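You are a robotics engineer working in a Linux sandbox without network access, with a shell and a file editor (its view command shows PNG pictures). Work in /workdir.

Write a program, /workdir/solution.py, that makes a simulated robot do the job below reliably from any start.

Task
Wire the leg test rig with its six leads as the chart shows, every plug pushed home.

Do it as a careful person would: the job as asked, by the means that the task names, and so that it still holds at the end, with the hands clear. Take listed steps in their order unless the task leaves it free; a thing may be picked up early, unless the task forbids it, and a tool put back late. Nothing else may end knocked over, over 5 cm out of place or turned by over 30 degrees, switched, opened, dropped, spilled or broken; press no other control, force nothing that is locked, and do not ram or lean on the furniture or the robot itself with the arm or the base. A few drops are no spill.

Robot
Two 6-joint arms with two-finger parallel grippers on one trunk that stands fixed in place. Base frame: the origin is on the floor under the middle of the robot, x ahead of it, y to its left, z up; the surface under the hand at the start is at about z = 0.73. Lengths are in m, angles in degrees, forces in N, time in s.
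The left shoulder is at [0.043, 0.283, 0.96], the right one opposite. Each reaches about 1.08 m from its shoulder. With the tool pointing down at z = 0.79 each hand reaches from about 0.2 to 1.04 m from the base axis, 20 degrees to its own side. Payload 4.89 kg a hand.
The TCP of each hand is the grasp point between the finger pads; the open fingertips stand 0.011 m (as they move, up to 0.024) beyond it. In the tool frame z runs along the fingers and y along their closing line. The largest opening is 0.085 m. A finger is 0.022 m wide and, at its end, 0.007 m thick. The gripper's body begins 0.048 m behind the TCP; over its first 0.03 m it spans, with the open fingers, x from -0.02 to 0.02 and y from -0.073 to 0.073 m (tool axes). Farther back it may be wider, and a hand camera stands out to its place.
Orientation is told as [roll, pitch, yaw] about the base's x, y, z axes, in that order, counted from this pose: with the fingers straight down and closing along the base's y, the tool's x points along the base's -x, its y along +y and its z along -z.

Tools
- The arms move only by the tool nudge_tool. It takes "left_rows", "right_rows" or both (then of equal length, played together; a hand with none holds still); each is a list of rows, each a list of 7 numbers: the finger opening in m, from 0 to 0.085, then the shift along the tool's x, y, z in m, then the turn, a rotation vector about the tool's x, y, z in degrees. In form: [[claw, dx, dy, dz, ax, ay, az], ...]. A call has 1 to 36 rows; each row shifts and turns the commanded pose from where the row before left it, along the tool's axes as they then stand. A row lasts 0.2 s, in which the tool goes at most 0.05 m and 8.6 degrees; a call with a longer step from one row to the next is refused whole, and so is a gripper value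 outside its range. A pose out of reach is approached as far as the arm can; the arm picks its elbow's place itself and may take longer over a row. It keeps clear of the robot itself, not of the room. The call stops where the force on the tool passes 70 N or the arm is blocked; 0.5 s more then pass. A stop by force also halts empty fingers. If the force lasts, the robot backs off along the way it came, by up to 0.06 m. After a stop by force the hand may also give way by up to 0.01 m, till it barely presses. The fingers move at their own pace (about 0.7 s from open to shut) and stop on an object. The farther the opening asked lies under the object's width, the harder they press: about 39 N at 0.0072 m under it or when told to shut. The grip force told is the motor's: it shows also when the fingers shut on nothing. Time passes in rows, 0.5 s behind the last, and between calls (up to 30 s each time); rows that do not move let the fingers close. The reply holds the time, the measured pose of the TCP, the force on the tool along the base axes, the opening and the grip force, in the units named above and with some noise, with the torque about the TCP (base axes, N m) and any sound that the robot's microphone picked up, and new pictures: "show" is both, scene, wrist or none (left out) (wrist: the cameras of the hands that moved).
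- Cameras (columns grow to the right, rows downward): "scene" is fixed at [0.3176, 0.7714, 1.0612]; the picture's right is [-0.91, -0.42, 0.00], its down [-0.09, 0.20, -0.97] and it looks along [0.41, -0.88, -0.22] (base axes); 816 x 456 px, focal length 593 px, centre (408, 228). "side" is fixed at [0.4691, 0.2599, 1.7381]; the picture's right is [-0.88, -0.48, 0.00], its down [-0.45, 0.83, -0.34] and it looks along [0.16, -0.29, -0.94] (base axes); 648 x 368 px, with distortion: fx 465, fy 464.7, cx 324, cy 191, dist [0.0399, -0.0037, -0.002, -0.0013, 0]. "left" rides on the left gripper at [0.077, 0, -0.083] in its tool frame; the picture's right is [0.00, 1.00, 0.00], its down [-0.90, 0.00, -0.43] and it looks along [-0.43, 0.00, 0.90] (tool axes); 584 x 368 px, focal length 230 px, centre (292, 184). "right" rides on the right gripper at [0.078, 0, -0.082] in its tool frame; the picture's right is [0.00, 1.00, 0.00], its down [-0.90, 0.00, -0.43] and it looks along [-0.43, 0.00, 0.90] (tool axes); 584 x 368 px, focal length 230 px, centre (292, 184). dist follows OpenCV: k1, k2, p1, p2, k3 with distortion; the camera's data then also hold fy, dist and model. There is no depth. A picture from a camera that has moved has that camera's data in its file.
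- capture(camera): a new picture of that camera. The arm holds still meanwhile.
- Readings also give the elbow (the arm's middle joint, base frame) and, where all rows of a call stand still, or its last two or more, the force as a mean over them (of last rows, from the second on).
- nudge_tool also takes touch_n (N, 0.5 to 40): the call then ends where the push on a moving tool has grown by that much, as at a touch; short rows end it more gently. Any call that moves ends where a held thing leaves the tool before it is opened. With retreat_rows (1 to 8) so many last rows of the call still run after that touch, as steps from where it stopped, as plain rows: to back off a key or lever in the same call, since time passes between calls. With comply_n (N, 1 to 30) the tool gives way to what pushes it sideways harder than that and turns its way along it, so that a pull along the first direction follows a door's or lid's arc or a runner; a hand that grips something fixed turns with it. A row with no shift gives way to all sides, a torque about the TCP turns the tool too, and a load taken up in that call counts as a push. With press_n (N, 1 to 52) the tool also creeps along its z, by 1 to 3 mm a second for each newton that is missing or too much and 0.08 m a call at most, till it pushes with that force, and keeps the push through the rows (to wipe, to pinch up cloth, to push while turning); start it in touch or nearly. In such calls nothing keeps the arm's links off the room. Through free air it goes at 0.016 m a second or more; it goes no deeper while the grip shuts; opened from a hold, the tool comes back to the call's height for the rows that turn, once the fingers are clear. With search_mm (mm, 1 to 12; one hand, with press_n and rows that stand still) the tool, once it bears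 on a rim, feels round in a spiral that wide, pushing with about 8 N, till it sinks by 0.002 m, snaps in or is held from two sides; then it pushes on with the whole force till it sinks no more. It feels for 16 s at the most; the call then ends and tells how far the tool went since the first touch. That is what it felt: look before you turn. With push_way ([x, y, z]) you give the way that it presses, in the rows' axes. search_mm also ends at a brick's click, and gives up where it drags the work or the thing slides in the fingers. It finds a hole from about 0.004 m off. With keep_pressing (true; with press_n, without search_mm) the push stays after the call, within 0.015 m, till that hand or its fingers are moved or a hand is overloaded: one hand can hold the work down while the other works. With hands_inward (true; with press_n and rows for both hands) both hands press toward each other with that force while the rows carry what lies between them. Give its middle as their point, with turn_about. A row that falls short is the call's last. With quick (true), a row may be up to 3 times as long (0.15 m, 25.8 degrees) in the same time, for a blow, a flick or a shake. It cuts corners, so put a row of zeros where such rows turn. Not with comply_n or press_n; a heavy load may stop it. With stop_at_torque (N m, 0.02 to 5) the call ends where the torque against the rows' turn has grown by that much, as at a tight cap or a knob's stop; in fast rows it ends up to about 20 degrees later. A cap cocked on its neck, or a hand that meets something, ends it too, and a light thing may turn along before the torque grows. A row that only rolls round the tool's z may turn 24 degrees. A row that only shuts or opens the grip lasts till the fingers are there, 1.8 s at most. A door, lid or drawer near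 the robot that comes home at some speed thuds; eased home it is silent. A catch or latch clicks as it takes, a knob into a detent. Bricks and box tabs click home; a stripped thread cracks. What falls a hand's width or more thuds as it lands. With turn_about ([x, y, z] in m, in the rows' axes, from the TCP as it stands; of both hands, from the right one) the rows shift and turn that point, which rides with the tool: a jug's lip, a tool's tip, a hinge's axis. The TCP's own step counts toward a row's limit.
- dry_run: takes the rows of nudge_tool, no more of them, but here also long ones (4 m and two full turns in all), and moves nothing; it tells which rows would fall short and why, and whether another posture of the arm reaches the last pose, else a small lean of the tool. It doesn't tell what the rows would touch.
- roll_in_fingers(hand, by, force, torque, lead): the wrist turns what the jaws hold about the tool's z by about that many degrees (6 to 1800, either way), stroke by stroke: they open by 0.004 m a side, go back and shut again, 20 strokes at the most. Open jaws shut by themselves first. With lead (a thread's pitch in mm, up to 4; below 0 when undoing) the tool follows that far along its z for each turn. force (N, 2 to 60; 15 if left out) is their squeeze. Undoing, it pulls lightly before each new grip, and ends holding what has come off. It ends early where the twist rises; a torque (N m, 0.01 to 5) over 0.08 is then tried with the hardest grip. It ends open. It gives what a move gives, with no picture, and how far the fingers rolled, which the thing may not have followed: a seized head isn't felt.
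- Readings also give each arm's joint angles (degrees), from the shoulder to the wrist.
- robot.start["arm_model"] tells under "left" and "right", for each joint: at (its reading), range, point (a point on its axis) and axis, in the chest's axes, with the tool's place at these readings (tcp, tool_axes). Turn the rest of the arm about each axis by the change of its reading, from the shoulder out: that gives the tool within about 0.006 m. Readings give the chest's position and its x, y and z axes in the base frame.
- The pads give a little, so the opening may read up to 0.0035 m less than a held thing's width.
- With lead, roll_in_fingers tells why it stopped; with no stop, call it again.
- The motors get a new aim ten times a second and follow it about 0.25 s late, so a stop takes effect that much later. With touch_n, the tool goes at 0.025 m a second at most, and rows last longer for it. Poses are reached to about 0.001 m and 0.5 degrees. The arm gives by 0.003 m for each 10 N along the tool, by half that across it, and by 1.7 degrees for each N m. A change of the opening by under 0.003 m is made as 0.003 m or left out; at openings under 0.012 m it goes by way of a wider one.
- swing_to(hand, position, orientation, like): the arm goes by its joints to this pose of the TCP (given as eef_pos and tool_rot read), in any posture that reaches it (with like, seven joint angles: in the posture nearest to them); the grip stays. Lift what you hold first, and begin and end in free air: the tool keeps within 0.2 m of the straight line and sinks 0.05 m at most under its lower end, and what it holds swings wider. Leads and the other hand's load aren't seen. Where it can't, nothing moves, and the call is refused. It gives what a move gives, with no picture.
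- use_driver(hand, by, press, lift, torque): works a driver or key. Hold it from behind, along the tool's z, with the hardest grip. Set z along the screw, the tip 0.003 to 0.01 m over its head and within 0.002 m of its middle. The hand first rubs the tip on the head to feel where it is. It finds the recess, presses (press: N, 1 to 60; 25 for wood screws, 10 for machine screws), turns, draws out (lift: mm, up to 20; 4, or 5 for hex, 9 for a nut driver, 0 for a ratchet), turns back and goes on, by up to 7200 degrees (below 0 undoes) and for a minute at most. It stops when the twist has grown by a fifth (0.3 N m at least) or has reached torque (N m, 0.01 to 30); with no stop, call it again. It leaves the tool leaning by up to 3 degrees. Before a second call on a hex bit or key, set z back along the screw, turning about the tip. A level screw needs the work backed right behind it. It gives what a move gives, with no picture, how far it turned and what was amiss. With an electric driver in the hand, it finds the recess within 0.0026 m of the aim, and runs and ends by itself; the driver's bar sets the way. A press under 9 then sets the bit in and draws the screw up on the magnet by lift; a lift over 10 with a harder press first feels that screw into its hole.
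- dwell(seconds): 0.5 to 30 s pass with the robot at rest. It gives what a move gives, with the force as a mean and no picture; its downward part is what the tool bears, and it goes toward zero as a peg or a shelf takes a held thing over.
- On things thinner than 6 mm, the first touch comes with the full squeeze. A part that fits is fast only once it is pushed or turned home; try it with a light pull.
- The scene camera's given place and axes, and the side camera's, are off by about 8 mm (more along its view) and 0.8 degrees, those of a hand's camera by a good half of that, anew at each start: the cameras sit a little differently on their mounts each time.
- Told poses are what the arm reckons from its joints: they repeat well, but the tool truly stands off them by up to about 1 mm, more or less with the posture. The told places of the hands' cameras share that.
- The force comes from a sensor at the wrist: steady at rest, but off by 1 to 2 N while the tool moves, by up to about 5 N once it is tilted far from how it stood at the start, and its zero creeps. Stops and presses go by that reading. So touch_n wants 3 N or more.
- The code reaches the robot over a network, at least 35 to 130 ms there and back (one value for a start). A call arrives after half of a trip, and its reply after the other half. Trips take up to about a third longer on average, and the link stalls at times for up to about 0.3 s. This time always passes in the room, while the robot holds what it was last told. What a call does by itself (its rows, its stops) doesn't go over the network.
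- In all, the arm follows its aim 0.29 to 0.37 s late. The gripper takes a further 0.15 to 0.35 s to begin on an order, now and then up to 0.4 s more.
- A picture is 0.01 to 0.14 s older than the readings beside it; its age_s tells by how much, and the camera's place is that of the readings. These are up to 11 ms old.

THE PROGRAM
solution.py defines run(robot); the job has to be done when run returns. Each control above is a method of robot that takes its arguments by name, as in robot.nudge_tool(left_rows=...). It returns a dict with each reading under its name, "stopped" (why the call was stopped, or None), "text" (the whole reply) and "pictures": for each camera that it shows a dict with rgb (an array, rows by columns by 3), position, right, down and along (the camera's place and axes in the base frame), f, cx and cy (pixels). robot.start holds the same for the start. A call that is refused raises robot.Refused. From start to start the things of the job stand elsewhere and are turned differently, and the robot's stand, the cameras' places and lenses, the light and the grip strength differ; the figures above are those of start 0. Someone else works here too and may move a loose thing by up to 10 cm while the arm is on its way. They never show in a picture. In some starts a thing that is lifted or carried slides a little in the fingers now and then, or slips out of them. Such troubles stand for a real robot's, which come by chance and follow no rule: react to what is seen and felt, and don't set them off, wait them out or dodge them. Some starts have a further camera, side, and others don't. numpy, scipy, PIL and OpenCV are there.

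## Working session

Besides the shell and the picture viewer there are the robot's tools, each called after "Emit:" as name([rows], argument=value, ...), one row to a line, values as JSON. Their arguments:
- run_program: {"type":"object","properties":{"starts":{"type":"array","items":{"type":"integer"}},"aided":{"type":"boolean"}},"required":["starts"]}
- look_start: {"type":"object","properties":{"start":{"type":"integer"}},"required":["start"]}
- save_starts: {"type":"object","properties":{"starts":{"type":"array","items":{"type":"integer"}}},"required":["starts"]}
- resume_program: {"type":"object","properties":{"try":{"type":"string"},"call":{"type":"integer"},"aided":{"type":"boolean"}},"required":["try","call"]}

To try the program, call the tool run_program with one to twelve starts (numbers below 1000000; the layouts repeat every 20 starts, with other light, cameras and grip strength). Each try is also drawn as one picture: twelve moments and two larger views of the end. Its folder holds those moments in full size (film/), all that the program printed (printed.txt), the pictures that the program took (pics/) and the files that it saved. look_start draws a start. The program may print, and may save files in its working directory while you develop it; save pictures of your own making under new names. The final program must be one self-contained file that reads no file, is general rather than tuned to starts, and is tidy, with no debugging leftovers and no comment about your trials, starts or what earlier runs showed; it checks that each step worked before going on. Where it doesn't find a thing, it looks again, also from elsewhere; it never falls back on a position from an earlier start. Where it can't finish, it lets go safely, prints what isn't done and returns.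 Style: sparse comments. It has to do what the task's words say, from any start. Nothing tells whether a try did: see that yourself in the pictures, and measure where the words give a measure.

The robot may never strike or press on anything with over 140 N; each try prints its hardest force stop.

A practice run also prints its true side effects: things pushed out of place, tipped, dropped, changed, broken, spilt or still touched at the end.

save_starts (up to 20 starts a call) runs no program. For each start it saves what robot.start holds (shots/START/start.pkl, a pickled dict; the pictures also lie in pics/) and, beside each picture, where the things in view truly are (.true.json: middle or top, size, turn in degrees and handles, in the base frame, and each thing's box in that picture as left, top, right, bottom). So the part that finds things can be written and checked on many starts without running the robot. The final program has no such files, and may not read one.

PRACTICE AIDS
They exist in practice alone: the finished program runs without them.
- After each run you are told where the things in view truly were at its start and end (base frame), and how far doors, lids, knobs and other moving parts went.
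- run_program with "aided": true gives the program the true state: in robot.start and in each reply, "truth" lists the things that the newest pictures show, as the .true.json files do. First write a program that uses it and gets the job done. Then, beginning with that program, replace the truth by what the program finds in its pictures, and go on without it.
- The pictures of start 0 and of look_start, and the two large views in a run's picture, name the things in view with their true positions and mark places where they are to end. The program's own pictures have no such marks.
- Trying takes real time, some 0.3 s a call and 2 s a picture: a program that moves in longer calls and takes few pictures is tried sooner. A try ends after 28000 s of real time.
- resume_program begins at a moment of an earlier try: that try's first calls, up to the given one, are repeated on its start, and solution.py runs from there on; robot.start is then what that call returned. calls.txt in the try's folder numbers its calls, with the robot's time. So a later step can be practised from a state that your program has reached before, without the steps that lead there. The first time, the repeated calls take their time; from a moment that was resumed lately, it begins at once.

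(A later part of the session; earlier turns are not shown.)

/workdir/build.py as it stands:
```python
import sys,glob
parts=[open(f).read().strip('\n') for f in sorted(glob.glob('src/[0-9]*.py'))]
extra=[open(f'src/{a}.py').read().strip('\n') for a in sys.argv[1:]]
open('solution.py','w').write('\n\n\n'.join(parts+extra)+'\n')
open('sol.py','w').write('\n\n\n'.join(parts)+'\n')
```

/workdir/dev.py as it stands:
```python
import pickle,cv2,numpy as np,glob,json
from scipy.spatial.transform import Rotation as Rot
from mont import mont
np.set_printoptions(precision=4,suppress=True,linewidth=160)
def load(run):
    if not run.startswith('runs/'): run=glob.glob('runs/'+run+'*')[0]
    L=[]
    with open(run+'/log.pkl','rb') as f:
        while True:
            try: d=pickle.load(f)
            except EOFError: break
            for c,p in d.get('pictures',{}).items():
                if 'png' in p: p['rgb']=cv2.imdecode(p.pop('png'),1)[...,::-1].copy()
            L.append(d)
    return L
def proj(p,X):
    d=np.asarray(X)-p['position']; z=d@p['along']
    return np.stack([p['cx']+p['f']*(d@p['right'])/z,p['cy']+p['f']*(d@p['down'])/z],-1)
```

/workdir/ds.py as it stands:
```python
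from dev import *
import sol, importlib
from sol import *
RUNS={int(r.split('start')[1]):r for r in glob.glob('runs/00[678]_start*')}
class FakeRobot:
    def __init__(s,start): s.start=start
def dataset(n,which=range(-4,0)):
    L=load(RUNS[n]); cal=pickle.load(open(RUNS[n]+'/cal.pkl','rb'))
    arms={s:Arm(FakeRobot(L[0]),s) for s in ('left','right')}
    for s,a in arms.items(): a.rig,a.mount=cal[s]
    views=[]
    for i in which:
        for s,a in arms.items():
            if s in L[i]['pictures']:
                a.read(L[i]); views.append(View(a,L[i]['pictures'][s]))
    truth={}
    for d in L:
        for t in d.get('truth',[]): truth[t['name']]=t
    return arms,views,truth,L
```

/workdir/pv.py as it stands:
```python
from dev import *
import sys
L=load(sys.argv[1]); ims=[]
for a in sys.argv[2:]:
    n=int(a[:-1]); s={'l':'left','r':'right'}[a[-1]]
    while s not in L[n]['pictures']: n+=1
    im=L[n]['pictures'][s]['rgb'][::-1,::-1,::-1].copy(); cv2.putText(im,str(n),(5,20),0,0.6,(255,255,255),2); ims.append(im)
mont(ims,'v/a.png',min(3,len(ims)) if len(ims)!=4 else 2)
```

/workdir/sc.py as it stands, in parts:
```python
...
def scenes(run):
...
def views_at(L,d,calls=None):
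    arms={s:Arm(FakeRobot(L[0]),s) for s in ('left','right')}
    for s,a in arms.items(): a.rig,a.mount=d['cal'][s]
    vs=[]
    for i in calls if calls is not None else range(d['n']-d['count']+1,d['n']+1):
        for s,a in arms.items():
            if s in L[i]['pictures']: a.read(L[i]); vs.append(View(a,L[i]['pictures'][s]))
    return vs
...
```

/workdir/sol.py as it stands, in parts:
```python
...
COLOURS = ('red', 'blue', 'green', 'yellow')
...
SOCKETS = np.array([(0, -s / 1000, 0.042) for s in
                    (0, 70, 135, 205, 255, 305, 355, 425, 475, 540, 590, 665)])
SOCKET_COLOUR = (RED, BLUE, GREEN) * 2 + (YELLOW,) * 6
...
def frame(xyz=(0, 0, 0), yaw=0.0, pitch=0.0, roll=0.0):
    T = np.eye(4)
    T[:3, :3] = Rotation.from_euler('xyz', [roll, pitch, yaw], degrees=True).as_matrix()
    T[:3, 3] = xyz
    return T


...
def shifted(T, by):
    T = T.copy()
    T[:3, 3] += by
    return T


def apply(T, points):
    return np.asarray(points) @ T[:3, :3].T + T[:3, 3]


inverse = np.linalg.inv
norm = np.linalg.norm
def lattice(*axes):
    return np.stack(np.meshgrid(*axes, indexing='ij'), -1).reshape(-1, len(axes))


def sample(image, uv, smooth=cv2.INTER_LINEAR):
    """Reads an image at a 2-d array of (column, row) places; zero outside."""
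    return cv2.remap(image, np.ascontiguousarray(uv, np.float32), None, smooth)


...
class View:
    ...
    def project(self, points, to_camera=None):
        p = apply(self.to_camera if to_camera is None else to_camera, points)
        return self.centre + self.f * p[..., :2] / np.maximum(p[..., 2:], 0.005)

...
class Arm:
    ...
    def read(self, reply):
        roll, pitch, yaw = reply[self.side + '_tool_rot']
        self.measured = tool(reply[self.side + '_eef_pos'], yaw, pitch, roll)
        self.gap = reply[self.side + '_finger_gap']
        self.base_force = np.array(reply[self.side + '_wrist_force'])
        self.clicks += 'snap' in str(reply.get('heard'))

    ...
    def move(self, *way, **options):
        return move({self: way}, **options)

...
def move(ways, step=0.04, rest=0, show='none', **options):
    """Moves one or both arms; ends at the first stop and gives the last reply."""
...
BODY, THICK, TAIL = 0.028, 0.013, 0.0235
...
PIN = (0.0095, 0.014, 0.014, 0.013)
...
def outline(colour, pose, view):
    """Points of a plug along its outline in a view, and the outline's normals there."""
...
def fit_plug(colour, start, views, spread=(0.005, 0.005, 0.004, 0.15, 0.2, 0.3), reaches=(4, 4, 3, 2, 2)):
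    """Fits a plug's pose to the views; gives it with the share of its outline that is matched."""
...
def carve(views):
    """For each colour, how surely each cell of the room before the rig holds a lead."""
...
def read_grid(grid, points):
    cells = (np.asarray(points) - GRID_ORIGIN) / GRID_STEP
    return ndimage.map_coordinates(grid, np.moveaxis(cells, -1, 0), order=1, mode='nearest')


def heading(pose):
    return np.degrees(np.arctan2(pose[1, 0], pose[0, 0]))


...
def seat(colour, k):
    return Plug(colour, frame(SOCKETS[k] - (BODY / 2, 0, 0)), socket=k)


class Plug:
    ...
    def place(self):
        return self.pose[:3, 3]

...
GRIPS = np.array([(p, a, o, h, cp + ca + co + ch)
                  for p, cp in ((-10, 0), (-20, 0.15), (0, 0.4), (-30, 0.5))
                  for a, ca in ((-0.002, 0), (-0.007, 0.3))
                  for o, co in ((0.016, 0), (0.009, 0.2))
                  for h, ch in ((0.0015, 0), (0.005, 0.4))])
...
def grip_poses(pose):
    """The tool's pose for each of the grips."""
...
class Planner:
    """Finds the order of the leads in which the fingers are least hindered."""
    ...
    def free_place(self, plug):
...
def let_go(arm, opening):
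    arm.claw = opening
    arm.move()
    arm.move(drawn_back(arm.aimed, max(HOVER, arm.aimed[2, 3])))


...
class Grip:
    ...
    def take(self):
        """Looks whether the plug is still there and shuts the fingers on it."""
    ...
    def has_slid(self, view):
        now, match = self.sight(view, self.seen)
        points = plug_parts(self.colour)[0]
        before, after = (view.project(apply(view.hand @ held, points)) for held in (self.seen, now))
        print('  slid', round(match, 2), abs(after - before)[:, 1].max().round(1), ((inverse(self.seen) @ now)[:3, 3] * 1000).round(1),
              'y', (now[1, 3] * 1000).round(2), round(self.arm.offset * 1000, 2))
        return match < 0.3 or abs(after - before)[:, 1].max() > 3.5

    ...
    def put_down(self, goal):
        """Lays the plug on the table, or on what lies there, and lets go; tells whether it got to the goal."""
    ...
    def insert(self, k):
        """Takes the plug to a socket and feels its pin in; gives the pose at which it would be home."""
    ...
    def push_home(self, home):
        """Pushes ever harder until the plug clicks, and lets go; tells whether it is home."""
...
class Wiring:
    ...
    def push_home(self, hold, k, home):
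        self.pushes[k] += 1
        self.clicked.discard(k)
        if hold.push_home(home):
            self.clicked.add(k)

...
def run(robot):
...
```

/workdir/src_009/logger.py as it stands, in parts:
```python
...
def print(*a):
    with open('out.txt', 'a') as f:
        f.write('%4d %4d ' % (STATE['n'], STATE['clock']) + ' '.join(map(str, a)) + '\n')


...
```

View /workdir/v/a.png

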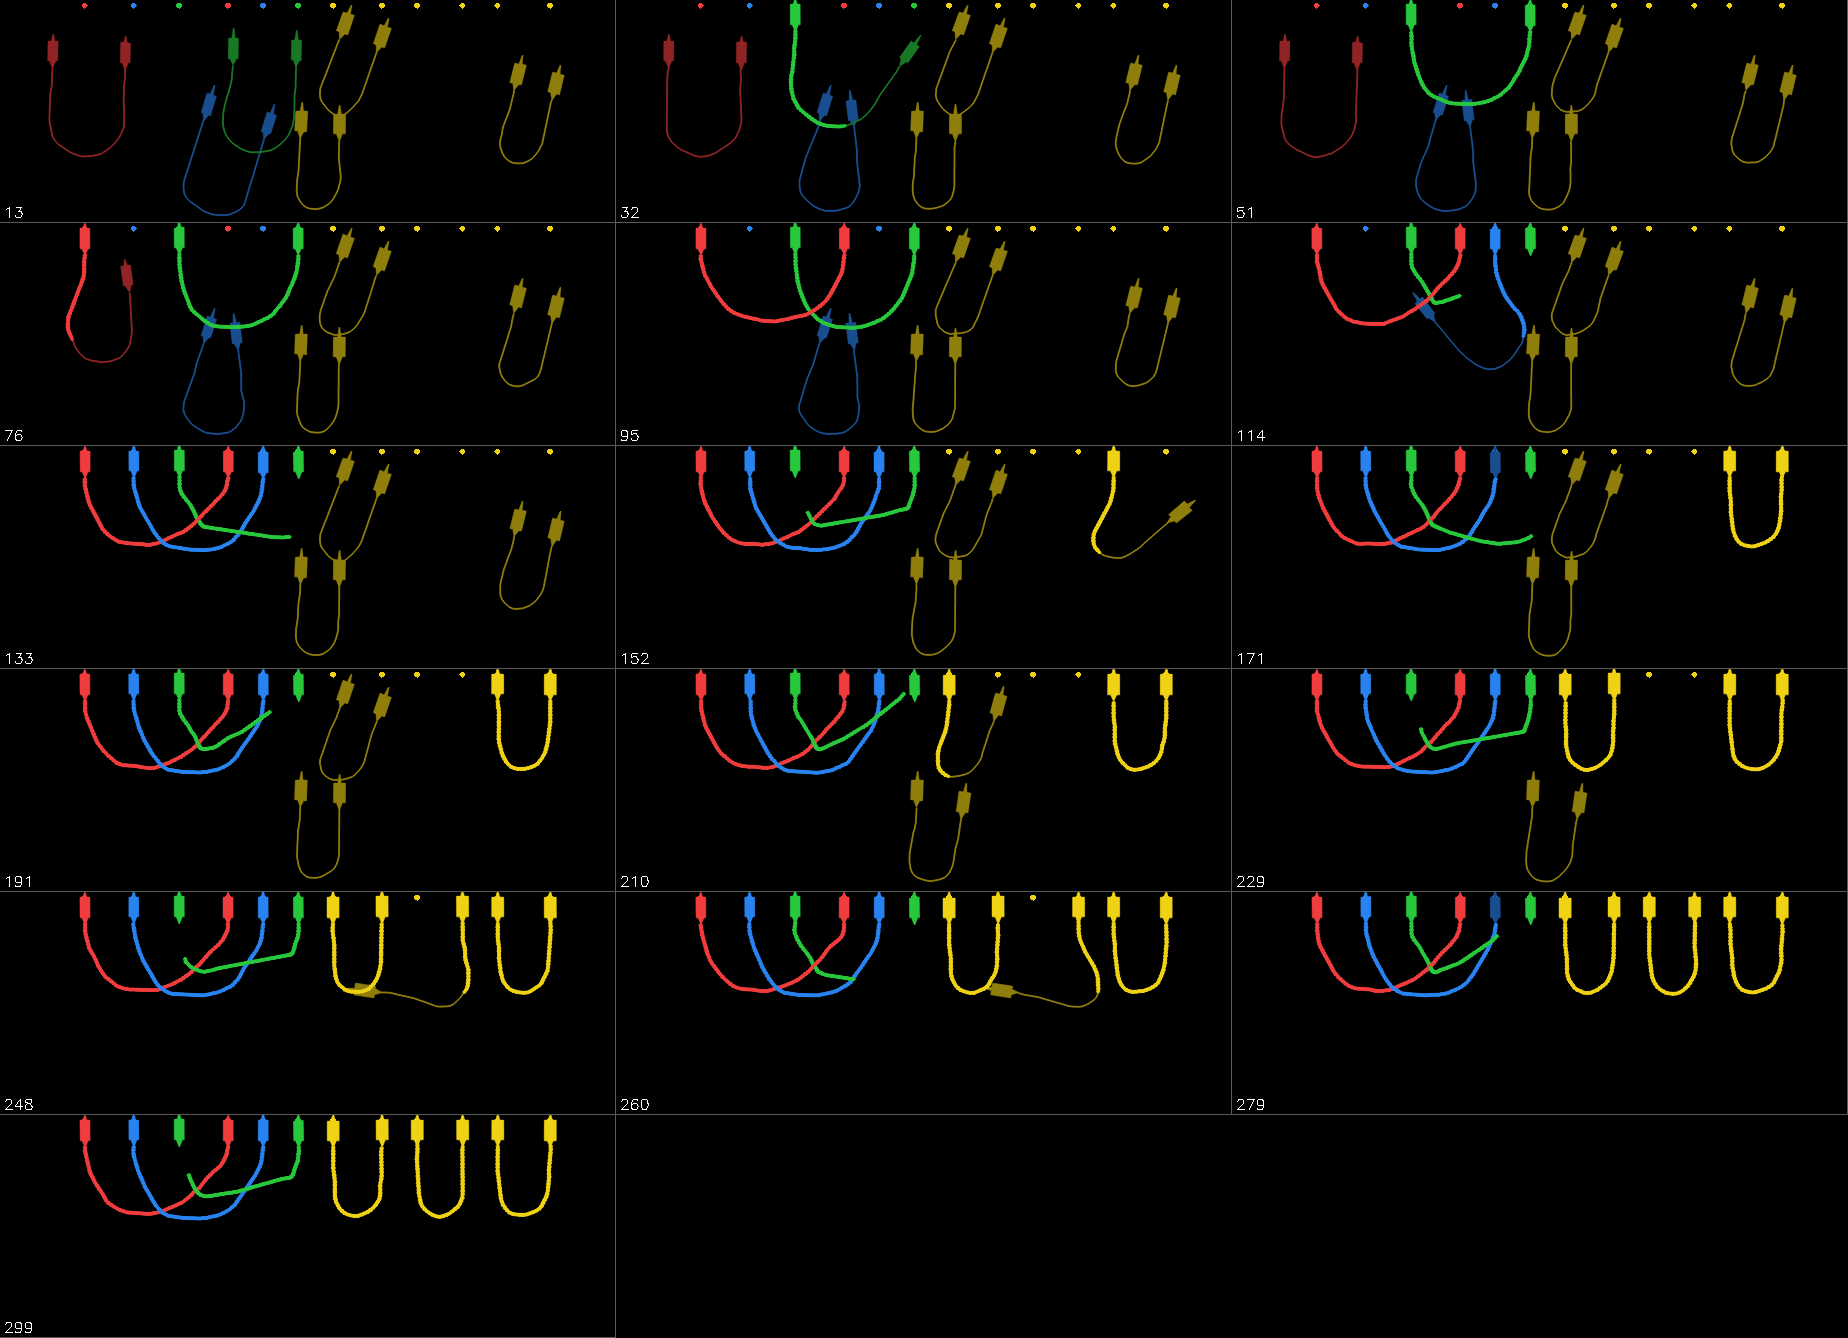

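```bash
cd /workdir && awk '$1>=154 && $1<=300' runs/011_start39/out.txt | grep -vE "scene|ready|down F|carry None" | sed -E 's/ +/ /g' | cut -c1-130; echo;  awk '$1>=108 && $1<=128' runs/011_start30/out.txt | sed -E 's/ +/ /g' | cut -c1-130; python3 sc.py 011_start39 R 150-330; cp v/a.png v/b.png; python3 pv.py 011_start39 175r 179r 181r 207r 214r 218r 260r 275r 277r
```

```text
 155 416 MOVE yellow [-0.126 -0.399 0.006] -25 -> 6 [-10. -0.002 0.016 0.0015 0. ] 0.1 ['Y6:1.4', 'Y10:1.1', 'Y8:1.0']
 156 418 hover 0.79 [ 0.2 -0.5 0.3]
 160 424 gap 0.016 [-0.2 -0. 0. ]
 160 424 held 0.59 [ 0.6 -1. 0. ]
 162 433 slid 0.55 1.5 [-0.1 0.2 -0.6] y -0.75 -0.75
 162 433 socket 0.99 [ 0. -0.36 -0.06]
 164 437 push1 False [ 5. -0.4 0. ] [-7.1 -1. 1.1]
 165 439 push2 False snap [-1.1 -0.4 -0.2] [-9.4 -1.6 0.8]
 174 465 MOVE yellow [-0.14 -0.452 0.009] -63 -> 7 [-10. -0.002 0.016 0.0015 0. ] 0.5 ['Y7:0.9', 'Y10:1.1', 'Y8:0.9']
 175 467 hover 0.51 [-0.8 -0. -0.1]
 179 473 gap 0.0168 [-0.8 -0. -0.7]
 179 473 held 0.24 [ 0.4 -0.7 0. ]
 181 482 slid 0.49 1.2 [-0.2 0.1 -0.6] y -1.39 -0.86
 181 482 socket 0.96 [ 0. -0.14 0.08]
 183 485 push1 True [14.5 0.7 -0.7] [-1.1 0.1 -0.9]
 186 488 push1 True [16.1 -1. 0.5] [-1.4 0.1 -0.9]
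 189 492 push1 True [14.1 0. -0.3] [-1.3 0.9 -0.9]
 192 496 push1 True [13.9 0.5 0.9] [-1.7 0.7 -1.8]
 195 499 push1 True [15.4 -0.1 -1. ] [-0.3 -0.2 -1.2]
 206 537 MOVE yellow [-0.169 -0.389 0.008] -38 -> 7 [-10. -0.002 0.016 0.0015 0. ] 0.2 ['Y7:0.7', 'Y10:1.1', 'Y8:1.0']
 207 540 hover 0.38 [ 1.6 -1.1 -1.8]
 213 564 MOVE yellow [-0.169 -0.389 0.009] -38 -> 7 [-10. -0.002 0.016 0.0015 0. ] 1.5 ['Y7:2.0', 'Y10:1.1', 'Y8:1.1']
 214 566 hover 0.51 [ 1.2 -2. -2.1]
 218 572 gap 0.0165 [-0.6 0.3 0. ]
 218 572 held 0.66 [ 1.4 -0.2 0. ]
 220 583 slid 0.63 2.1 [-0.4 0.4 -1. ] y -0.58 -0.86
 220 583 socket 0.96 [ 0. -0.18 0.08]
 222 587 push1 True [7.6 0.4 0.2] [-0.9 0.4 -0.7]
 223 589 push2 False None [ 1.8 0. -0.3] [-19.8 -2.9 1.6]
 224 591 push2 False None [ 1. -0. -0.2] [-23.8 -4.4 2. ]
 225 592 push2 False snap [-2.7 0.2 -0.2] [-18.1 -2.3 0.9]
 234 619 MOVE yellow [-0.13 -0.641 0.008] -25 -> 10 [-10. -0.002 0.016 0.0015 0. ] 0.1 ['Y10:1.1', 'Y8:0.8']
 235 621 hover 0.79 [ 1.4 -0.5 -1. ]
 239 627 gap 0.016 [-0.3 -0.1 -0.8]
 239 627 held 0.54 [0.2 0. 0. ]
 241 636 slid 0.62 1.7 [-0.2 0.1 -0.6] y -0.64 -0.76
 241 636 socket 0.93 [0. 0.1 0.61]
 243 640 push1 False [ 4.5 0.5 -0.1] [-6.4 0.8 -1. ]
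 244 642 push2 False snap [-1.4 0.2 -0.1] [-9. 0.6 -0.3]
 253 668 MOVE yellow [-0.135 -0.696 0.008] -79 -> 11 [-10. -0.002 0.016 0.0015 0. ] 0.8 ['Y11:1.2', 'Y8:0.8']
 254 672 hover 0.77 [ 0.6 0.4 -1. ]
 258 678 gap 0.016 [-0.4 0.7 -0.1]
 258 678 held 0.62 [ 1.1 -0.6 0. ]
 260 686 slid 0.53 3.7 [-1.3 0.8 -1.2] y -0.53 -0.76
 270 721 MOVE yellow [-0.13 -0.705 0.008] -45 -> 11 [-10. -0.002 0.016 0.0015 0. ] 0.3 ['Y11:0.7', 'Y8:0.8']
 271 723 hover 0.74 [ 0.5 -0.2 -0. ]
 275 729 gap 0.0168 [-0.1 0.1 -0.9]
 275 729 held 0.32 [0.8 0.2 0. ]
 277 738 slid 0.55 2.3 [-0.3 0.1 -1.1] y -0.43 -0.75
 277 738 socket 0.92 [0. 0.09 0.49]
 279 742 push1 True [8.9 0.6 1.2] [-2.3 1.1 -2.4]
 280 745 push2 False None [2.7 0.1 0.6] [-20. -2.7 -2.1]
 281 746 push2 False None [ 1. -0.1 0.4] [-20.8 -0.5 -1.3]
 282 748 push2 False snap [-2.5 0.1 0.5] [-19.8 -3.4 -2.2]
 291 775 MOVE yellow [-0.072 -0.481 0.007] -32 -> 8 [-10. -0.002 0.016 0.0015 0. ] 0.1 ['Y8:0.8']
 292 777 hover 0.69 [ 0.4 -0.5 -1. ]
 296 783 gap 0.016 [-1.1 -0.7 -0.3]
 296 783 held 0.52 [ 0.6 -0.1 0. ]
 298 789 slid 0.66 2.1 [-0.4 0.3 -0.7] y -0.53 -0.75
 298 789 socket 0.81 [ 0. -0.02 0.36]
 300 793 push1 False [ 4.3 0.2 -0.2] [-7. 0.5 -1.5]

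 108 269 scene 12 [(1, 0.8), (2, 1.1), (5, 0.3), (8, 0.6), (9, 1.2)] clicked [1, 2, 5, 8, 9]
 109 278 MOVE blue [-0.117 -0.244 0.007] -12 -> 4 [-30. -0.002 0.016 0.005 0.9 ] 1.3 ['B4:2.4', 'R3:1.1', 'Y6:0.4', 'Y11:0.7']
 110 280 hover 0.77 [-0.1 0.1 -0.5]
 112 283 down False [ 0.1 0.3 -0.1] [-0.5 -0.3 1.3]
 114 286 gap 0.0 [-1.5 -0.9 4.5]
 121 301 scene 12 [(1, 0.5), (2, 0.9), (5, 0.3), (8, 0.9), (9, 1.0)] clicked [1, 2, 5, 8, 9]
 122 310 MOVE blue [-0.114 -0.246 0.007] -55 -> 4 [-20. -0.002 0.016 0.005 0.55 ] 2.3 ['B4:3.4', 'R3:1.1', 'Y6:0.4', 'Y11:0.7']
 123 312 hover 0.71 [ 0.6 -0.2 -0.2]
 125 316 down False [-0.6 -0.6 -0.4] [-0.1 0. -0.5]
 127 318 gap 0.0132 [ 0.1 -0. 0. ]
 127 318 held 0.82 [-0.6 -0.4 -0. ]
 128 326 carry None 0.0127 [-0. -0.4 -0.1]
```

View /workdir/v/a.png

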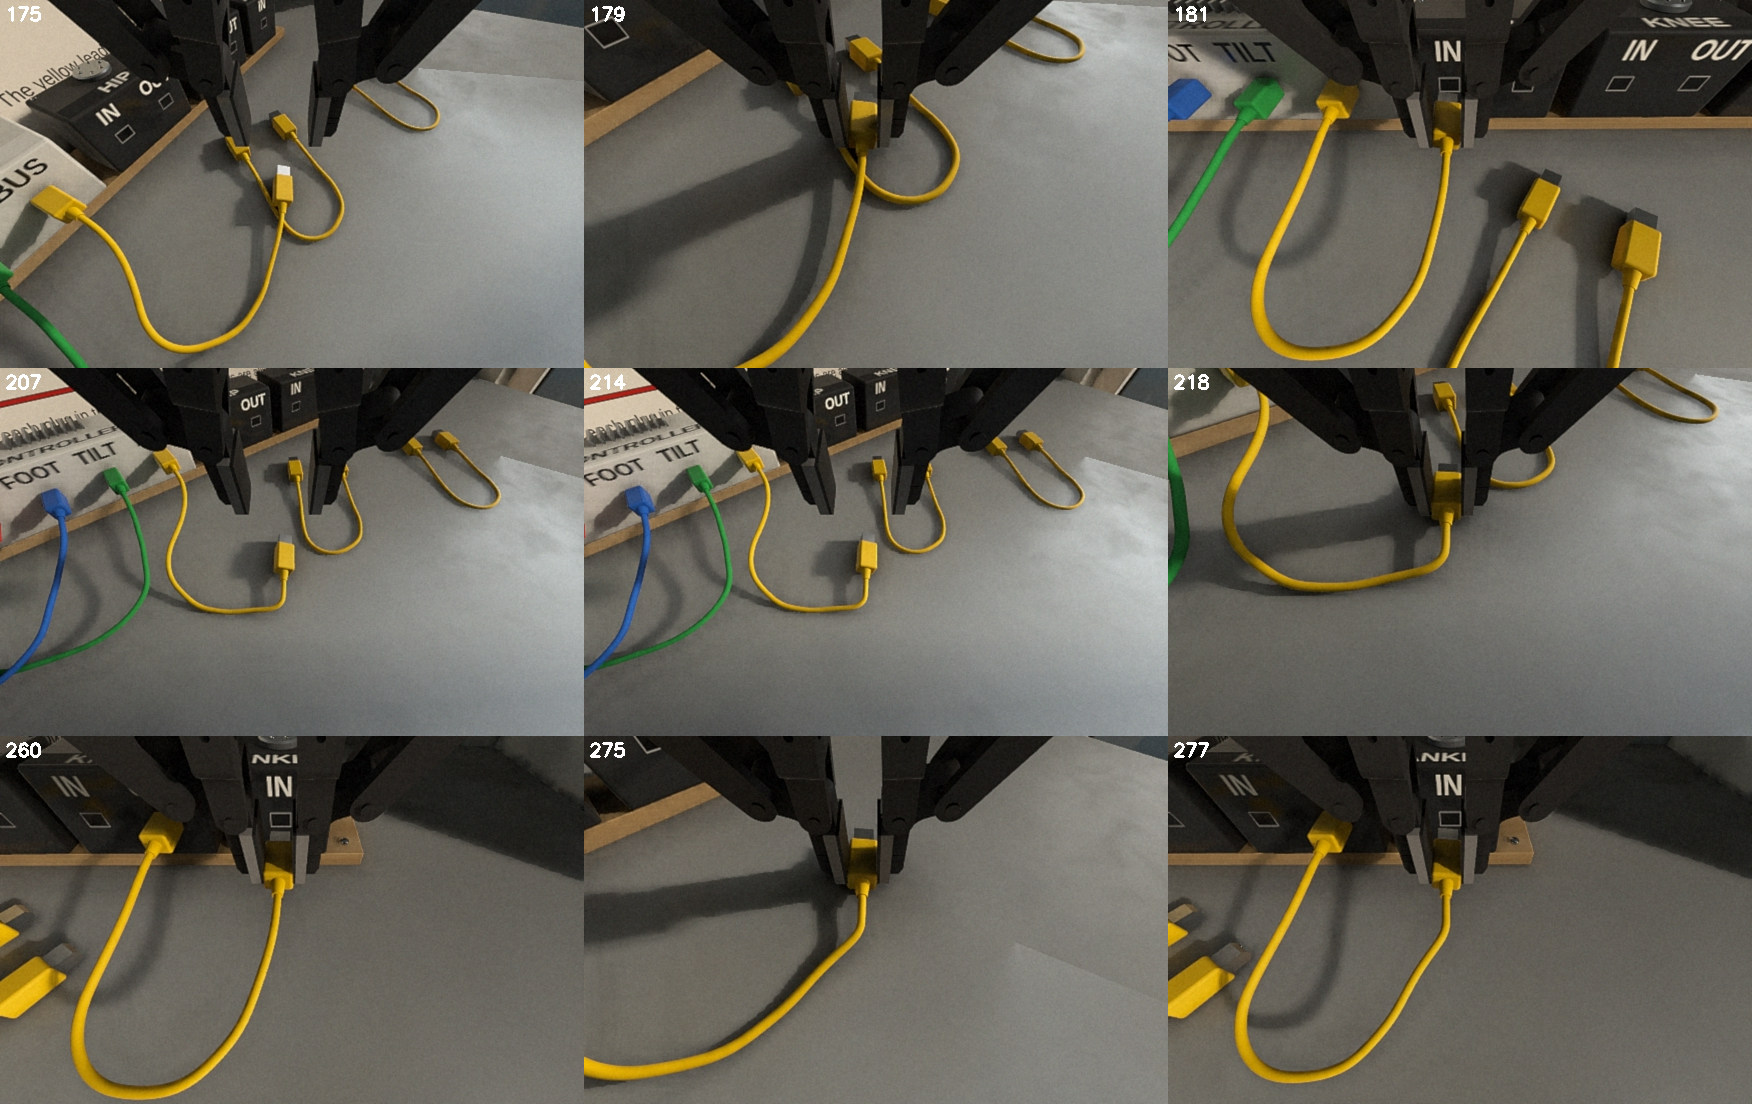

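View /workdir/v/b.png

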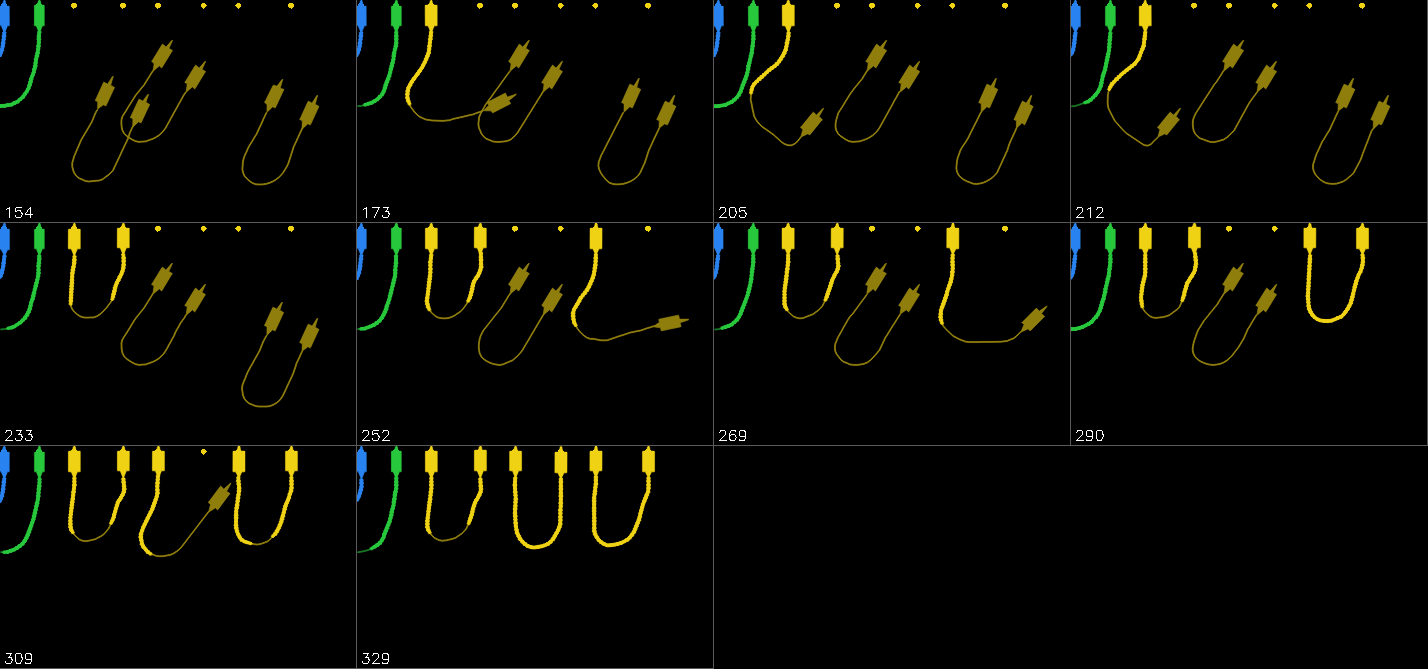

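```bash
cd /workdir && cat > t12.py <<'EOF'
from sc import *
import re
for d in sorted(glob.glob('runs/'+sys.argv[1]+'*')):
    S=scenes(d); O=open(d+'/out.txt').read().splitlines()
    for a,b in zip(S,S[1:]):
        mv=[l for l in O if (' MOVE ' in l or ' MEND ' in l) and a['n']<=int(l.split()[0])<b['n']]
        col=COLOURS.index(mv[0].split()[3]) if mv else None
        for p in a['plugs']:
            q=[norm(x.place-p.place) for x in b['plugs'] if x.colour==p.colour]
            if p.colour!=col and min(q,default=1)>0.025: print(d[-2:],a['n'],COLOURS[p.colour],p.place.round(3),'moved %.3f'%min(q,default=1),'while',mv and mv[0].split()[3:7])
EOF
python3 t12.py 01; python3 pv.py 011_start30 110l 114l 123l
```

```text
20 13 blue [-0.166 -0.277  0.006] moved 0.072 while ['green', '[-0.027', '-0.234', '0.007]']
21 89 green [-0.037 -0.28   0.007] moved 0.101 while ['blue', '[-0.129', '-0.201', '0.007]']
21 89 green [-0.046 -0.19   0.006] moved 0.086 while ['blue', '[-0.129', '-0.201', '0.007]']
22 89 red [-0.164 -0.138  0.006] moved 0.041 while ['blue', '[-0.074', '-0.087', '0.007]']
22 108 red [-0.137 -0.107  0.006] moved 0.051 while ['blue', '[-0.039', '-0.168', '0.006]']
25 13 blue [-0.171 -0.294  0.007] moved 0.096 while ['green', '[-0.058', '-0.221', '0.006]']
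26 57 blue [-0.182 -0.202  0.006] moved 0.037 while ['green', '[-0.061', '-0.213', '0.006]']
26 57 blue [-0.184 -0.291  0.006] moved 0.111 while ['green', '[-0.061', '-0.213', '0.006]']
27 51 blue [-0.157 -0.293  0.007] moved 0.037 while ['green', '[-0.092', '-0.247', '0.007]']
27 70 blue [-0.149 -0.256  0.007] moved 0.038 while ['green', '[-0.057', '-0.327', '0.007]']
28 66 green [-0.16  -0.232  0.007] moved 0.037 while ['blue', '[-0.073', '-0.185', '0.006]']
28 85 green [-0.146 -0.198  0.007] moved 0.049 while ['blue', '[-0.068', '-0.269', '0.007]']
29 89 blue [-0.166 -0.288  0.007] moved 0.037 while ['green', '[-0.092', '-0.255', '0.006]']
29 108 blue [-0.152 -0.254  0.006] moved 0.046 while ['green', '[-0.084', '-0.338', '0.006]']
30 32 blue [-0.15  -0.206  0.007] moved 0.049 while ['green', '[-0.078', '-0.269', '0.007]']
32 51 green [-0.111 -0.331  0.007] moved 0.029 while ['yellow', '[-0.03', '-0.361', '0.007]']
33 13 green [-0.117 -0.257  0.007] moved 0.039 while ['blue', '[-0.074', '-0.207', '0.006]']
34 13 blue [-0.168 -0.263  0.006] moved 0.050 while ['green', '[-0.061', '-0.213', '0.007]']
36 51 blue [-0.163 -0.29   0.007] moved 0.041 while ['green', '[-0.057', '-0.256', '0.007]']
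36 70 blue [-0.15  -0.251  0.007] moved 0.033 while ['green', '[-0.061', '-0.339', '0.007]']
39 28 blue [-0.134 -0.303  0.006] moved 0.036 while ['green', '[-0.028', '-0.213', '0.007]']
```

View /workdir/v/a.png

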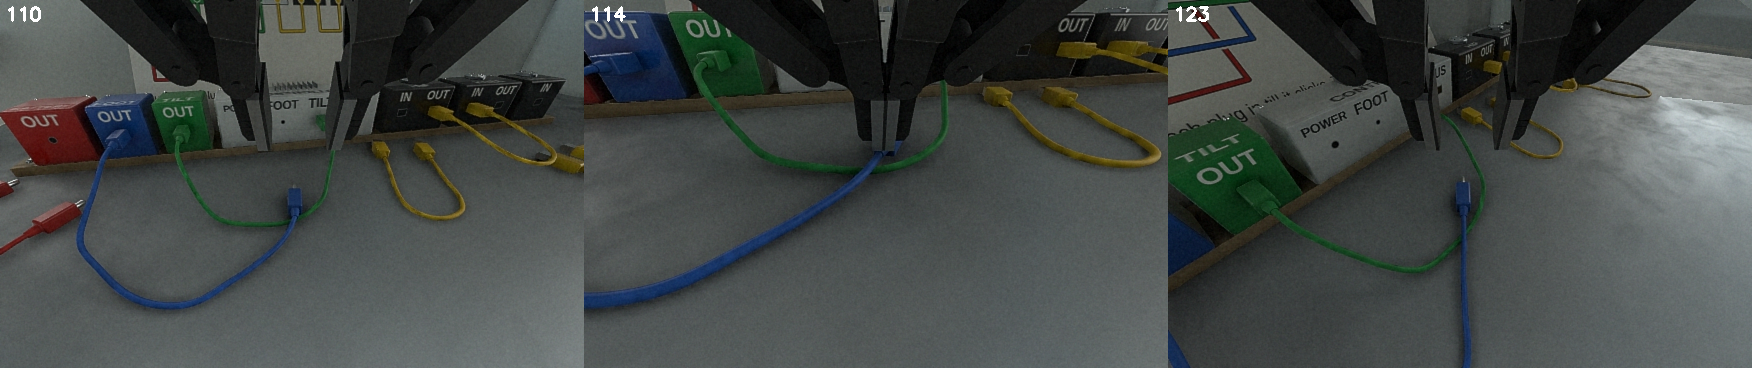

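```bash
cd /workdir
cat > t13.py <<'EOF'
from sc import *
import sol
from multiprocessing import Pool
cv2.setNumThreads(1)
orig=sol.outline
def job(run):
    L=load(run); out=[]
    S=scenes(run)
    for d in S[2::3]+S[-1:] if '34' not in run else S:
        vs=views_at(L,d); rooms=carve(vs)
        seated={p.socket for p in d['plugs']}
        for k in range(12):
            c=SOCKET_COLOUR[k]
            probe=read_grid(rooms[c],SOCKETS[k]+lattice((-0.027,-0.031,-0.035),[0],(-0.001,0.001))).mean()
            r=[]
            for mode in (0,1):
                def ol(colour,pose,view):
                    p,n=orig(colour,pose,view); keep=p[:,0]<(0.011 if mode else 1)
                    return p[keep],n[keep]
                sol.outline=ol
                for o in (0,0.005):
                    pose,m=fit_plug(c,shifted(seat(c,k).pose,(-o,0,0)),vs,(0.005,0.0007,0.0007,0.01,0.02,0.02))
                    r+=[(pose[0,3]+BODY/2)*1000,m]
            out.append((int(run.split('start')[1]),d['n'],k,k in seated,probe,*r))
    return out
if __name__=='__main__':
    runs=sorted(glob.glob('runs/01[01]*'))+sorted(glob.glob('runs/009*'))
    with Pool(2) as p: R=np.array(sum(p.map(job,runs,1),[]),float)
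    np.save('seated.npy',R)
EOF
time OMP_NUM_THREADS=1 OPENBLAS_NUM_THREADS=1 python3 t13.py
```

```text
real	3m2.800s
user	5m44.875s
sys	0m12.692s
```

```bash
cd /workdir && python3 - <<'EOF'
import numpy as np
np.set_printoptions(precision=2,suppress=True,linewidth=170)
R=np.load('seated.npy'); s=R[:,3]>0
m0=np.maximum(R[:,6],R[:,8]); m1=np.maximum(R[:,10],R[:,12])
print('seated probe',np.percentile(R[s,4],[0,1,5,50]),'match',np.percentile(m0[s],[0,1,5,50]),np.percentile(m1[s],[0,1,5,50]))
print('empty probe',np.percentile(R[~s,4],[50,95,99,100]),'match',np.percentile(m0[~s],[50,95,99,100]),np.percentile(m1[~s],[50,95,99,100]))
print(R[~s&((R[:,4]>0.3)|(m0>0.35))])
g=s&(R[:,0]>=20)
for name,a in (('all',5),('rear',9)):
    d=np.where(R[:,a+1]>=R[:,a+3],R[:,a],R[:,a+2])
    print(name)
    for k in range(12):
        x=d[g&(R[:,2]==k)]; y=R[g&(R[:,2]==k),a]
        print(k,np.percentile(x,[0,5,50,95,100]),np.percentile(y,[0,5,50,95,100]))
    print(np.sort(d[s&(R[:,0]<20)])[:40])
EOF
```

```text
seated probe [0.56 0.7  0.98 1.  ] match [0.51 0.59 0.66 0.86] [0.51 0.67 0.74 0.88]
empty probe [0.   0.   0.   0.55] match [0.   0.02 0.03 0.87] [0.   0.02 0.03 0.83]
[[ 34.   171.     4.     0.     0.52  -1.48   0.87  -1.51   0.87  -0.98   0.83  -1.12   0.83]
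 [ 34.   279.     4.     0.     0.55  -0.21   0.87  -0.28   0.87   0.29   0.83   0.19   0.83]]
all
0 [-0.39 -0.19  0.55  1.2   1.47] [-0.24 -0.16  0.58  1.32  1.69]
1 [-0.05  0.07  0.54  1.01  1.38] [-0.05  0.09  0.58  1.07  1.38]
2 [-0.09  0.13  0.92  1.36  1.59] [-0.09  0.25  0.93  1.36  1.59]
3 [-1.86 -1.37 -0.18  0.25  0.38] [-1.86 -1.37 -0.18  0.27  0.46]
4 [-4.88 -1.23 -0.26  0.03  0.19] [-4.88 -1.23 -0.26  0.03  0.19]
5 [-0.95 -0.79 -0.27  0.16  0.35] [-0.95 -0.79 -0.27  0.19  0.42]
6 [-1.25 -1.08 -0.42 -0.12  0.16] [-1.25 -1.08 -0.42 -0.12  0.21]
7 [-1.33 -0.21  1.18  1.94  2.02] [-1.33  0.25  1.19  1.94  2.02]
8 [0.19 0.39 1.38 2.04 2.1 ] [0.48 0.56 1.51 2.04 2.1 ]
9 [-1.41 -0.11  0.81  1.65  1.78] [-1.41  0.01  1.01  1.67  1.78]
10 [-0.18  0.1   0.99  1.83  2.34] [-0.    0.24  1.1   1.83  2.34]
11 [-0.6  -0.43  0.72  1.96  2.22] [-0.6  -0.33  0.97  1.99  2.22]
[-5.27 -5.27 -5.22 -5.2  -5.17 -5.08 -5.04 -5.03 -5.01 -5.   -4.96 -4.89 -4.8  -4.78 -4.78 -4.75 -4.73 -4.67 -4.59 -4.56 -4.55 -4.42 -4.41 -4.41 -4.4  -4.38 -4.34 -4.11
 -4.06 -3.94 -3.79 -3.79 -3.77 -3.67 -3.67 -3.63 -3.51 -3.5  -3.49 -1.82]
rear
0 [-0.39 -0.19  0.55  1.2   1.47] [-0.24 -0.16  0.58  1.32  1.69]
1 [-0.05  0.07  0.54  1.01  1.38] [-0.05  0.09  0.58  1.07  1.38]
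2 [-0.09  0.13  0.92  1.36  1.59] [-0.09  0.25  0.93  1.36  1.59]
3 [-1.4  -0.94  0.59  1.16  1.43] [-1.4  -0.87  0.63  1.16  1.52]
4 [-4.32 -0.91  0.19  0.63  0.79] [-4.32 -0.84  0.21  0.63  0.79]
5 [-0.72 -0.44  0.22  0.72  1.33] [-0.72 -0.42  0.22  0.93  1.33]
6 [-0.95 -0.81  0.05  0.89  1.26] [-0.95 -0.8   0.13  0.93  1.26]
7 [-1.04 -0.38  0.16  0.74  1.14] [-1.04 -0.32  0.22  0.74  1.14]
8 [-0.08 -0.05  0.25  0.69  1.46] [-0.08 -0.02  0.26  0.73  1.46]
9 [-0.78 -0.37  0.17  0.74  1.05] [-0.78 -0.37  0.17  0.74  1.05]
10 [-0.22 -0.14  0.16  0.65  0.85] [-0.14 -0.11  0.19  0.82  0.86]
11 [-0.39 -0.3   0.14  0.84  1.  ] [-0.35 -0.28  0.32  0.84  1.  ]
[-5.03 -4.9  -4.89 -4.78 -4.71 -4.65 -4.65 -4.58 -4.56 -4.54 -4.5  -4.5  -4.37 -4.36 -4.33 -4.31 -4.21 -4.21 -4.14 -4.12 -4.1  -4.09 -4.07 -4.06 -4.05 -4.02 -3.98 -3.94
 -3.9  -3.79 -3.79 -3.77 -3.67 -3.67 -3.66 -3.63 -3.51 -3.5  -3.49 -1.3 ]
```

```bash
cd /workdir && cp -r src src_011 && cat > ed.py <<'EOF'
def sub(f,a,b):
    f='src/'+f+'.py'; s=open(f).read(); assert s.count(a)==1,(f,a,s.count(a)); open(f,'w').write(s.replace(a,b))
EOF
python3 - <<'EOF'
from ed import sub
f='50_plug'
sub(f,'''def fit_plug(colour, start, views, spread=(0.005, 0.005, 0.004, 0.15, 0.2, 0.3), reaches=(4, 4, 3, 2, 2)):
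    """Fits a plug's pose to the views; gives it with the share of its outline that is matched."""''',
'''def fit_plug(colour, start, views, spread=(0.005, 0.005, 0.004, 0.15, 0.2, 0.3), front=BODY):
    """Fits a plug's pose to its outline behind x = front; gives it with the share of the outline that is matched."""''')
sub(f,"    for reach in reaches:","    for reach in (4, 4, 3, 2, 2):")
sub(f,"""            points, normals = outline(colour, pose, view)
""","""            points, normals = outline(colour, pose, view)
            points, normals = points[points[:, 0] < front], normals[points[:, 0] < front]
""")
f='55_scene'
sub(f,"probes).mean() > 0.55:","probes).mean() > 0.15:")
sub(f,"(0.005, 0.0007, 0.0007, 0.01, 0.02, 0.02)) for out","(0.005, 0.0007, 0.0007, 0.01, 0.02, 0.02), front=0.011) for out")
f='60_plan'
sub(f,"""                  for h, ch in ((0.0015, 0), (0.005, 0.4))])""","""                  for h, ch in ((0.0015, 0), (0.005, 0.4)) if p > -30 or h < 0.005])""")
sub(f,'''    def threaded(self, plug, k):''','''    def overhang(self, plug):
        """How far a plug has to slide back before it can be lifted without hooking a cable."""
        cables = [lead[0].cable for lead in self.leads] + [np.zeros((0, 3))]
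        x, y, _ = apply(inverse(plug.pose), np.concatenate(cables)).T
        reach = BODY / 2 + PIN[plug.colour] + 0.009
        return reach - x[(x > 0.003) & (abs(y) < 0.011)].min(initial=reach)

    def threaded(self, plug, k):''')
f='70_hand'
sub(f,'''    def carry(self, goal):''','''    def has_hooked(self, view):
        """Whether a cable of another colour lies across the front of the plug."""
        over = lattice(np.linspace(0.008, BODY / 2 + PIN[self.colour], 12), (-0.003, 0, 0.003), (0.004, 0.007))
        uv = view.project(apply(view.hand @ self.held, over)[None])
        shares = [(sample(view.colours[c], uv) > 0.6).mean() for c in range(4) if c != self.colour]
        print('  hooked', round(max(shares), 2))
        return max(shares) > 0.08

    def slide_back(self, by):
        here = self.arm.aimed @ self.held
        if by > 0:
            reply = self.move(shifted(here, frame(yaw=heading(here))[:3, :3] @ (-by, 0, 0.001)), touch_n=6)
            print('  slide', round(by, 3), reply['stopped'] is not None)

    def carry(self, goal):''')
sub(f,"if not self.holding or self.has_slid(view):","if not self.holding or self.has_slid(view) or self.has_hooked(view):")
sub(f,"< pin - 0.0035:","< max(pin - 0.0035, 0.0075):")
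sub(f,'''        """Pushes ever harder until the plug clicks, and lets go; tells whether it is home."""''','''        """Pushes ever harder until the plug clicks or is all the way in, and lets go."""''')
sub(f,"""            if arm.clicks > clicks or reply['stopped']:
                break
        arm.move(arm.pose)
        let_go(arm, self.opening)
        return arm.clicks > clicks
""","""            if arm.clicks > clicks or reply['stopped'] or self.pose[0, 3] > home[0, 3] - 0.0004:
                break
        arm.move(shifted(arm.pose, (0.001, 0, 0)))
        let_go(arm, self.opening)
        print('  click', arm.clicks - clicks)
""")
f='80_run'
sub(f,"""        self.plugs, self.failures = [], []
        self.clicked, self.pushes = set(), Counter()

    def is_home(self, plug):
        return -BODY / 2 - plug.place[0] < (0.003 if plug.socket in self.clicked else 0.0016)
""","""        self.plugs, self.failures, self.pushes = [], [], Counter()

    def is_home(self, plug):
        # A small gap that stays after a further push is the picture's error.
        return -BODY / 2 - plug.place[0] < np.interp(self.pushes[plug.socket], (1, 3), (0.0007, 0.0022))
""")
sub(f,"""    def push_home(self, hold, k, home):
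        self.pushes[k] += 1
        self.clicked.discard(k)
        if hold.push_home(home):
            self.clicked.add(k)

""","")
sub(f,"""        if not hold.take():
            return
        if pull:
            self.pushes[plug.socket] = 0
            hold.put_down(planner.free_place(plug))
        else:
            here = hold.arm.aimed @ hold.held
            self.push_home(hold, plug.socket, shifted(here, (-BODY / 2 - here[0, 3], 0, 0)))
""","""        if not hold.take():
            self.failures.append(plug.place)
        elif pull:
            hold.put_down(planner.free_place(plug))
        else:
            here = hold.arm.aimed @ hold.held
            hold.push_home(shifted(here, (-BODY / 2 - here[0, 3], 0, 0)))
            self.pushes[plug.socket] += 1
""")
sub(f,"""        if hold.take():
            home = None if k is None else hold.insert(k)
            if home is not None:
                return self.push_home(hold, k, home)
""","""        if hold.take():
            hold.slide_back(planner.overhang(plug))
            home = None if k is None else hold.insert(k)
            if home is not None:
                hold.push_home(home)
                self.pushes[k] = 1
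                return
""")
sub(f,""", 'clicked', sorted(self.clicked))""",")")
EOF
python3 build.py logger
cat > t14.py <<'EOF'
from sc import *
import re
vals=[]
for run in sorted(glob.glob('runs/01[01]*')):
    L=load(run); S=scenes(run); O=open(run+'/out.txt').read().splitlines()
    for l in O:
        w=l.split()
        if w[2]=='MOVE':
            col=COLOURS.index(w[3]); g=[float(x) for x in re.findall(r'\[([^\]]*)\]',l)[1].split()]
            gi=abs(GRIPS[:,:4]-g[:4]).sum(1).argmin(); held=inverse(grip_poses(frame((0,0,THICK/2)))[gi])@frame((0,0,THICK/2))
            d=[s for s in S if s['n']<=int(w[0])][-1]
            pl=np.array([float(x) for x in re.findall(r'\[([^\]]*)\]',l)[0].split()])
            p=min(d['plugs'],key=lambda p:norm(p.place-pl)); ov=Planner(d['plugs'],set(),[]).overhang(p)
        if w[2]=='slid':
            v=views_at(L,S[0],[int(w[0])])[0]
            over = lattice(np.linspace(0.008, BODY / 2 + PIN[col], 12), (-0.003, 0, 0.003), (0.004, 0.007))
            uv = v.project(apply(v.hand @ held, over)[None])
            s=max((sample(v.colours[c], uv) > 0.6).mean() for c in range(4) if c != col)
            vals.append(s)
            if s>0.01 or ov>0: print(run[-2:],w[0],COLOURS[col],round(s,2),'overhang',round(ov,3))
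print(len(vals))
EOF
python3 t14.py
```

```text
20 75 blue 0.0 overhang 0.001
22 248 yellow 0.0 overhang 0.011
23 243 yellow 0.0 overhang 0.018
25 78 red 0.0 overhang 0.013
26 263 yellow 0.0 overhang 0.02
28 258 yellow 0.0 overhang 0.019
29 230 yellow 0.0 overhang 0.018
30 78 yellow 0.0 overhang 0.009
30 243 yellow 0.0 overhang 0.007
31 196 yellow 0.0 overhang 0.01
34 103 blue 0.21 overhang 0.03
34 122 blue 0.0 overhang 0.031
34 268 yellow 0.0 overhang 0.018
35 75 blue 0.26 overhang 0.021
35 221 yellow 0.0 overhang 0.013
36 116 blue 0.0 overhang 0.005
37 97 blue 0.0 overhang 0.011
38 131 red 0.0 overhang 0.006
38 210 yellow 0.0 overhang 0.016
39 317 yellow 0.0 overhang 0.006
244
```

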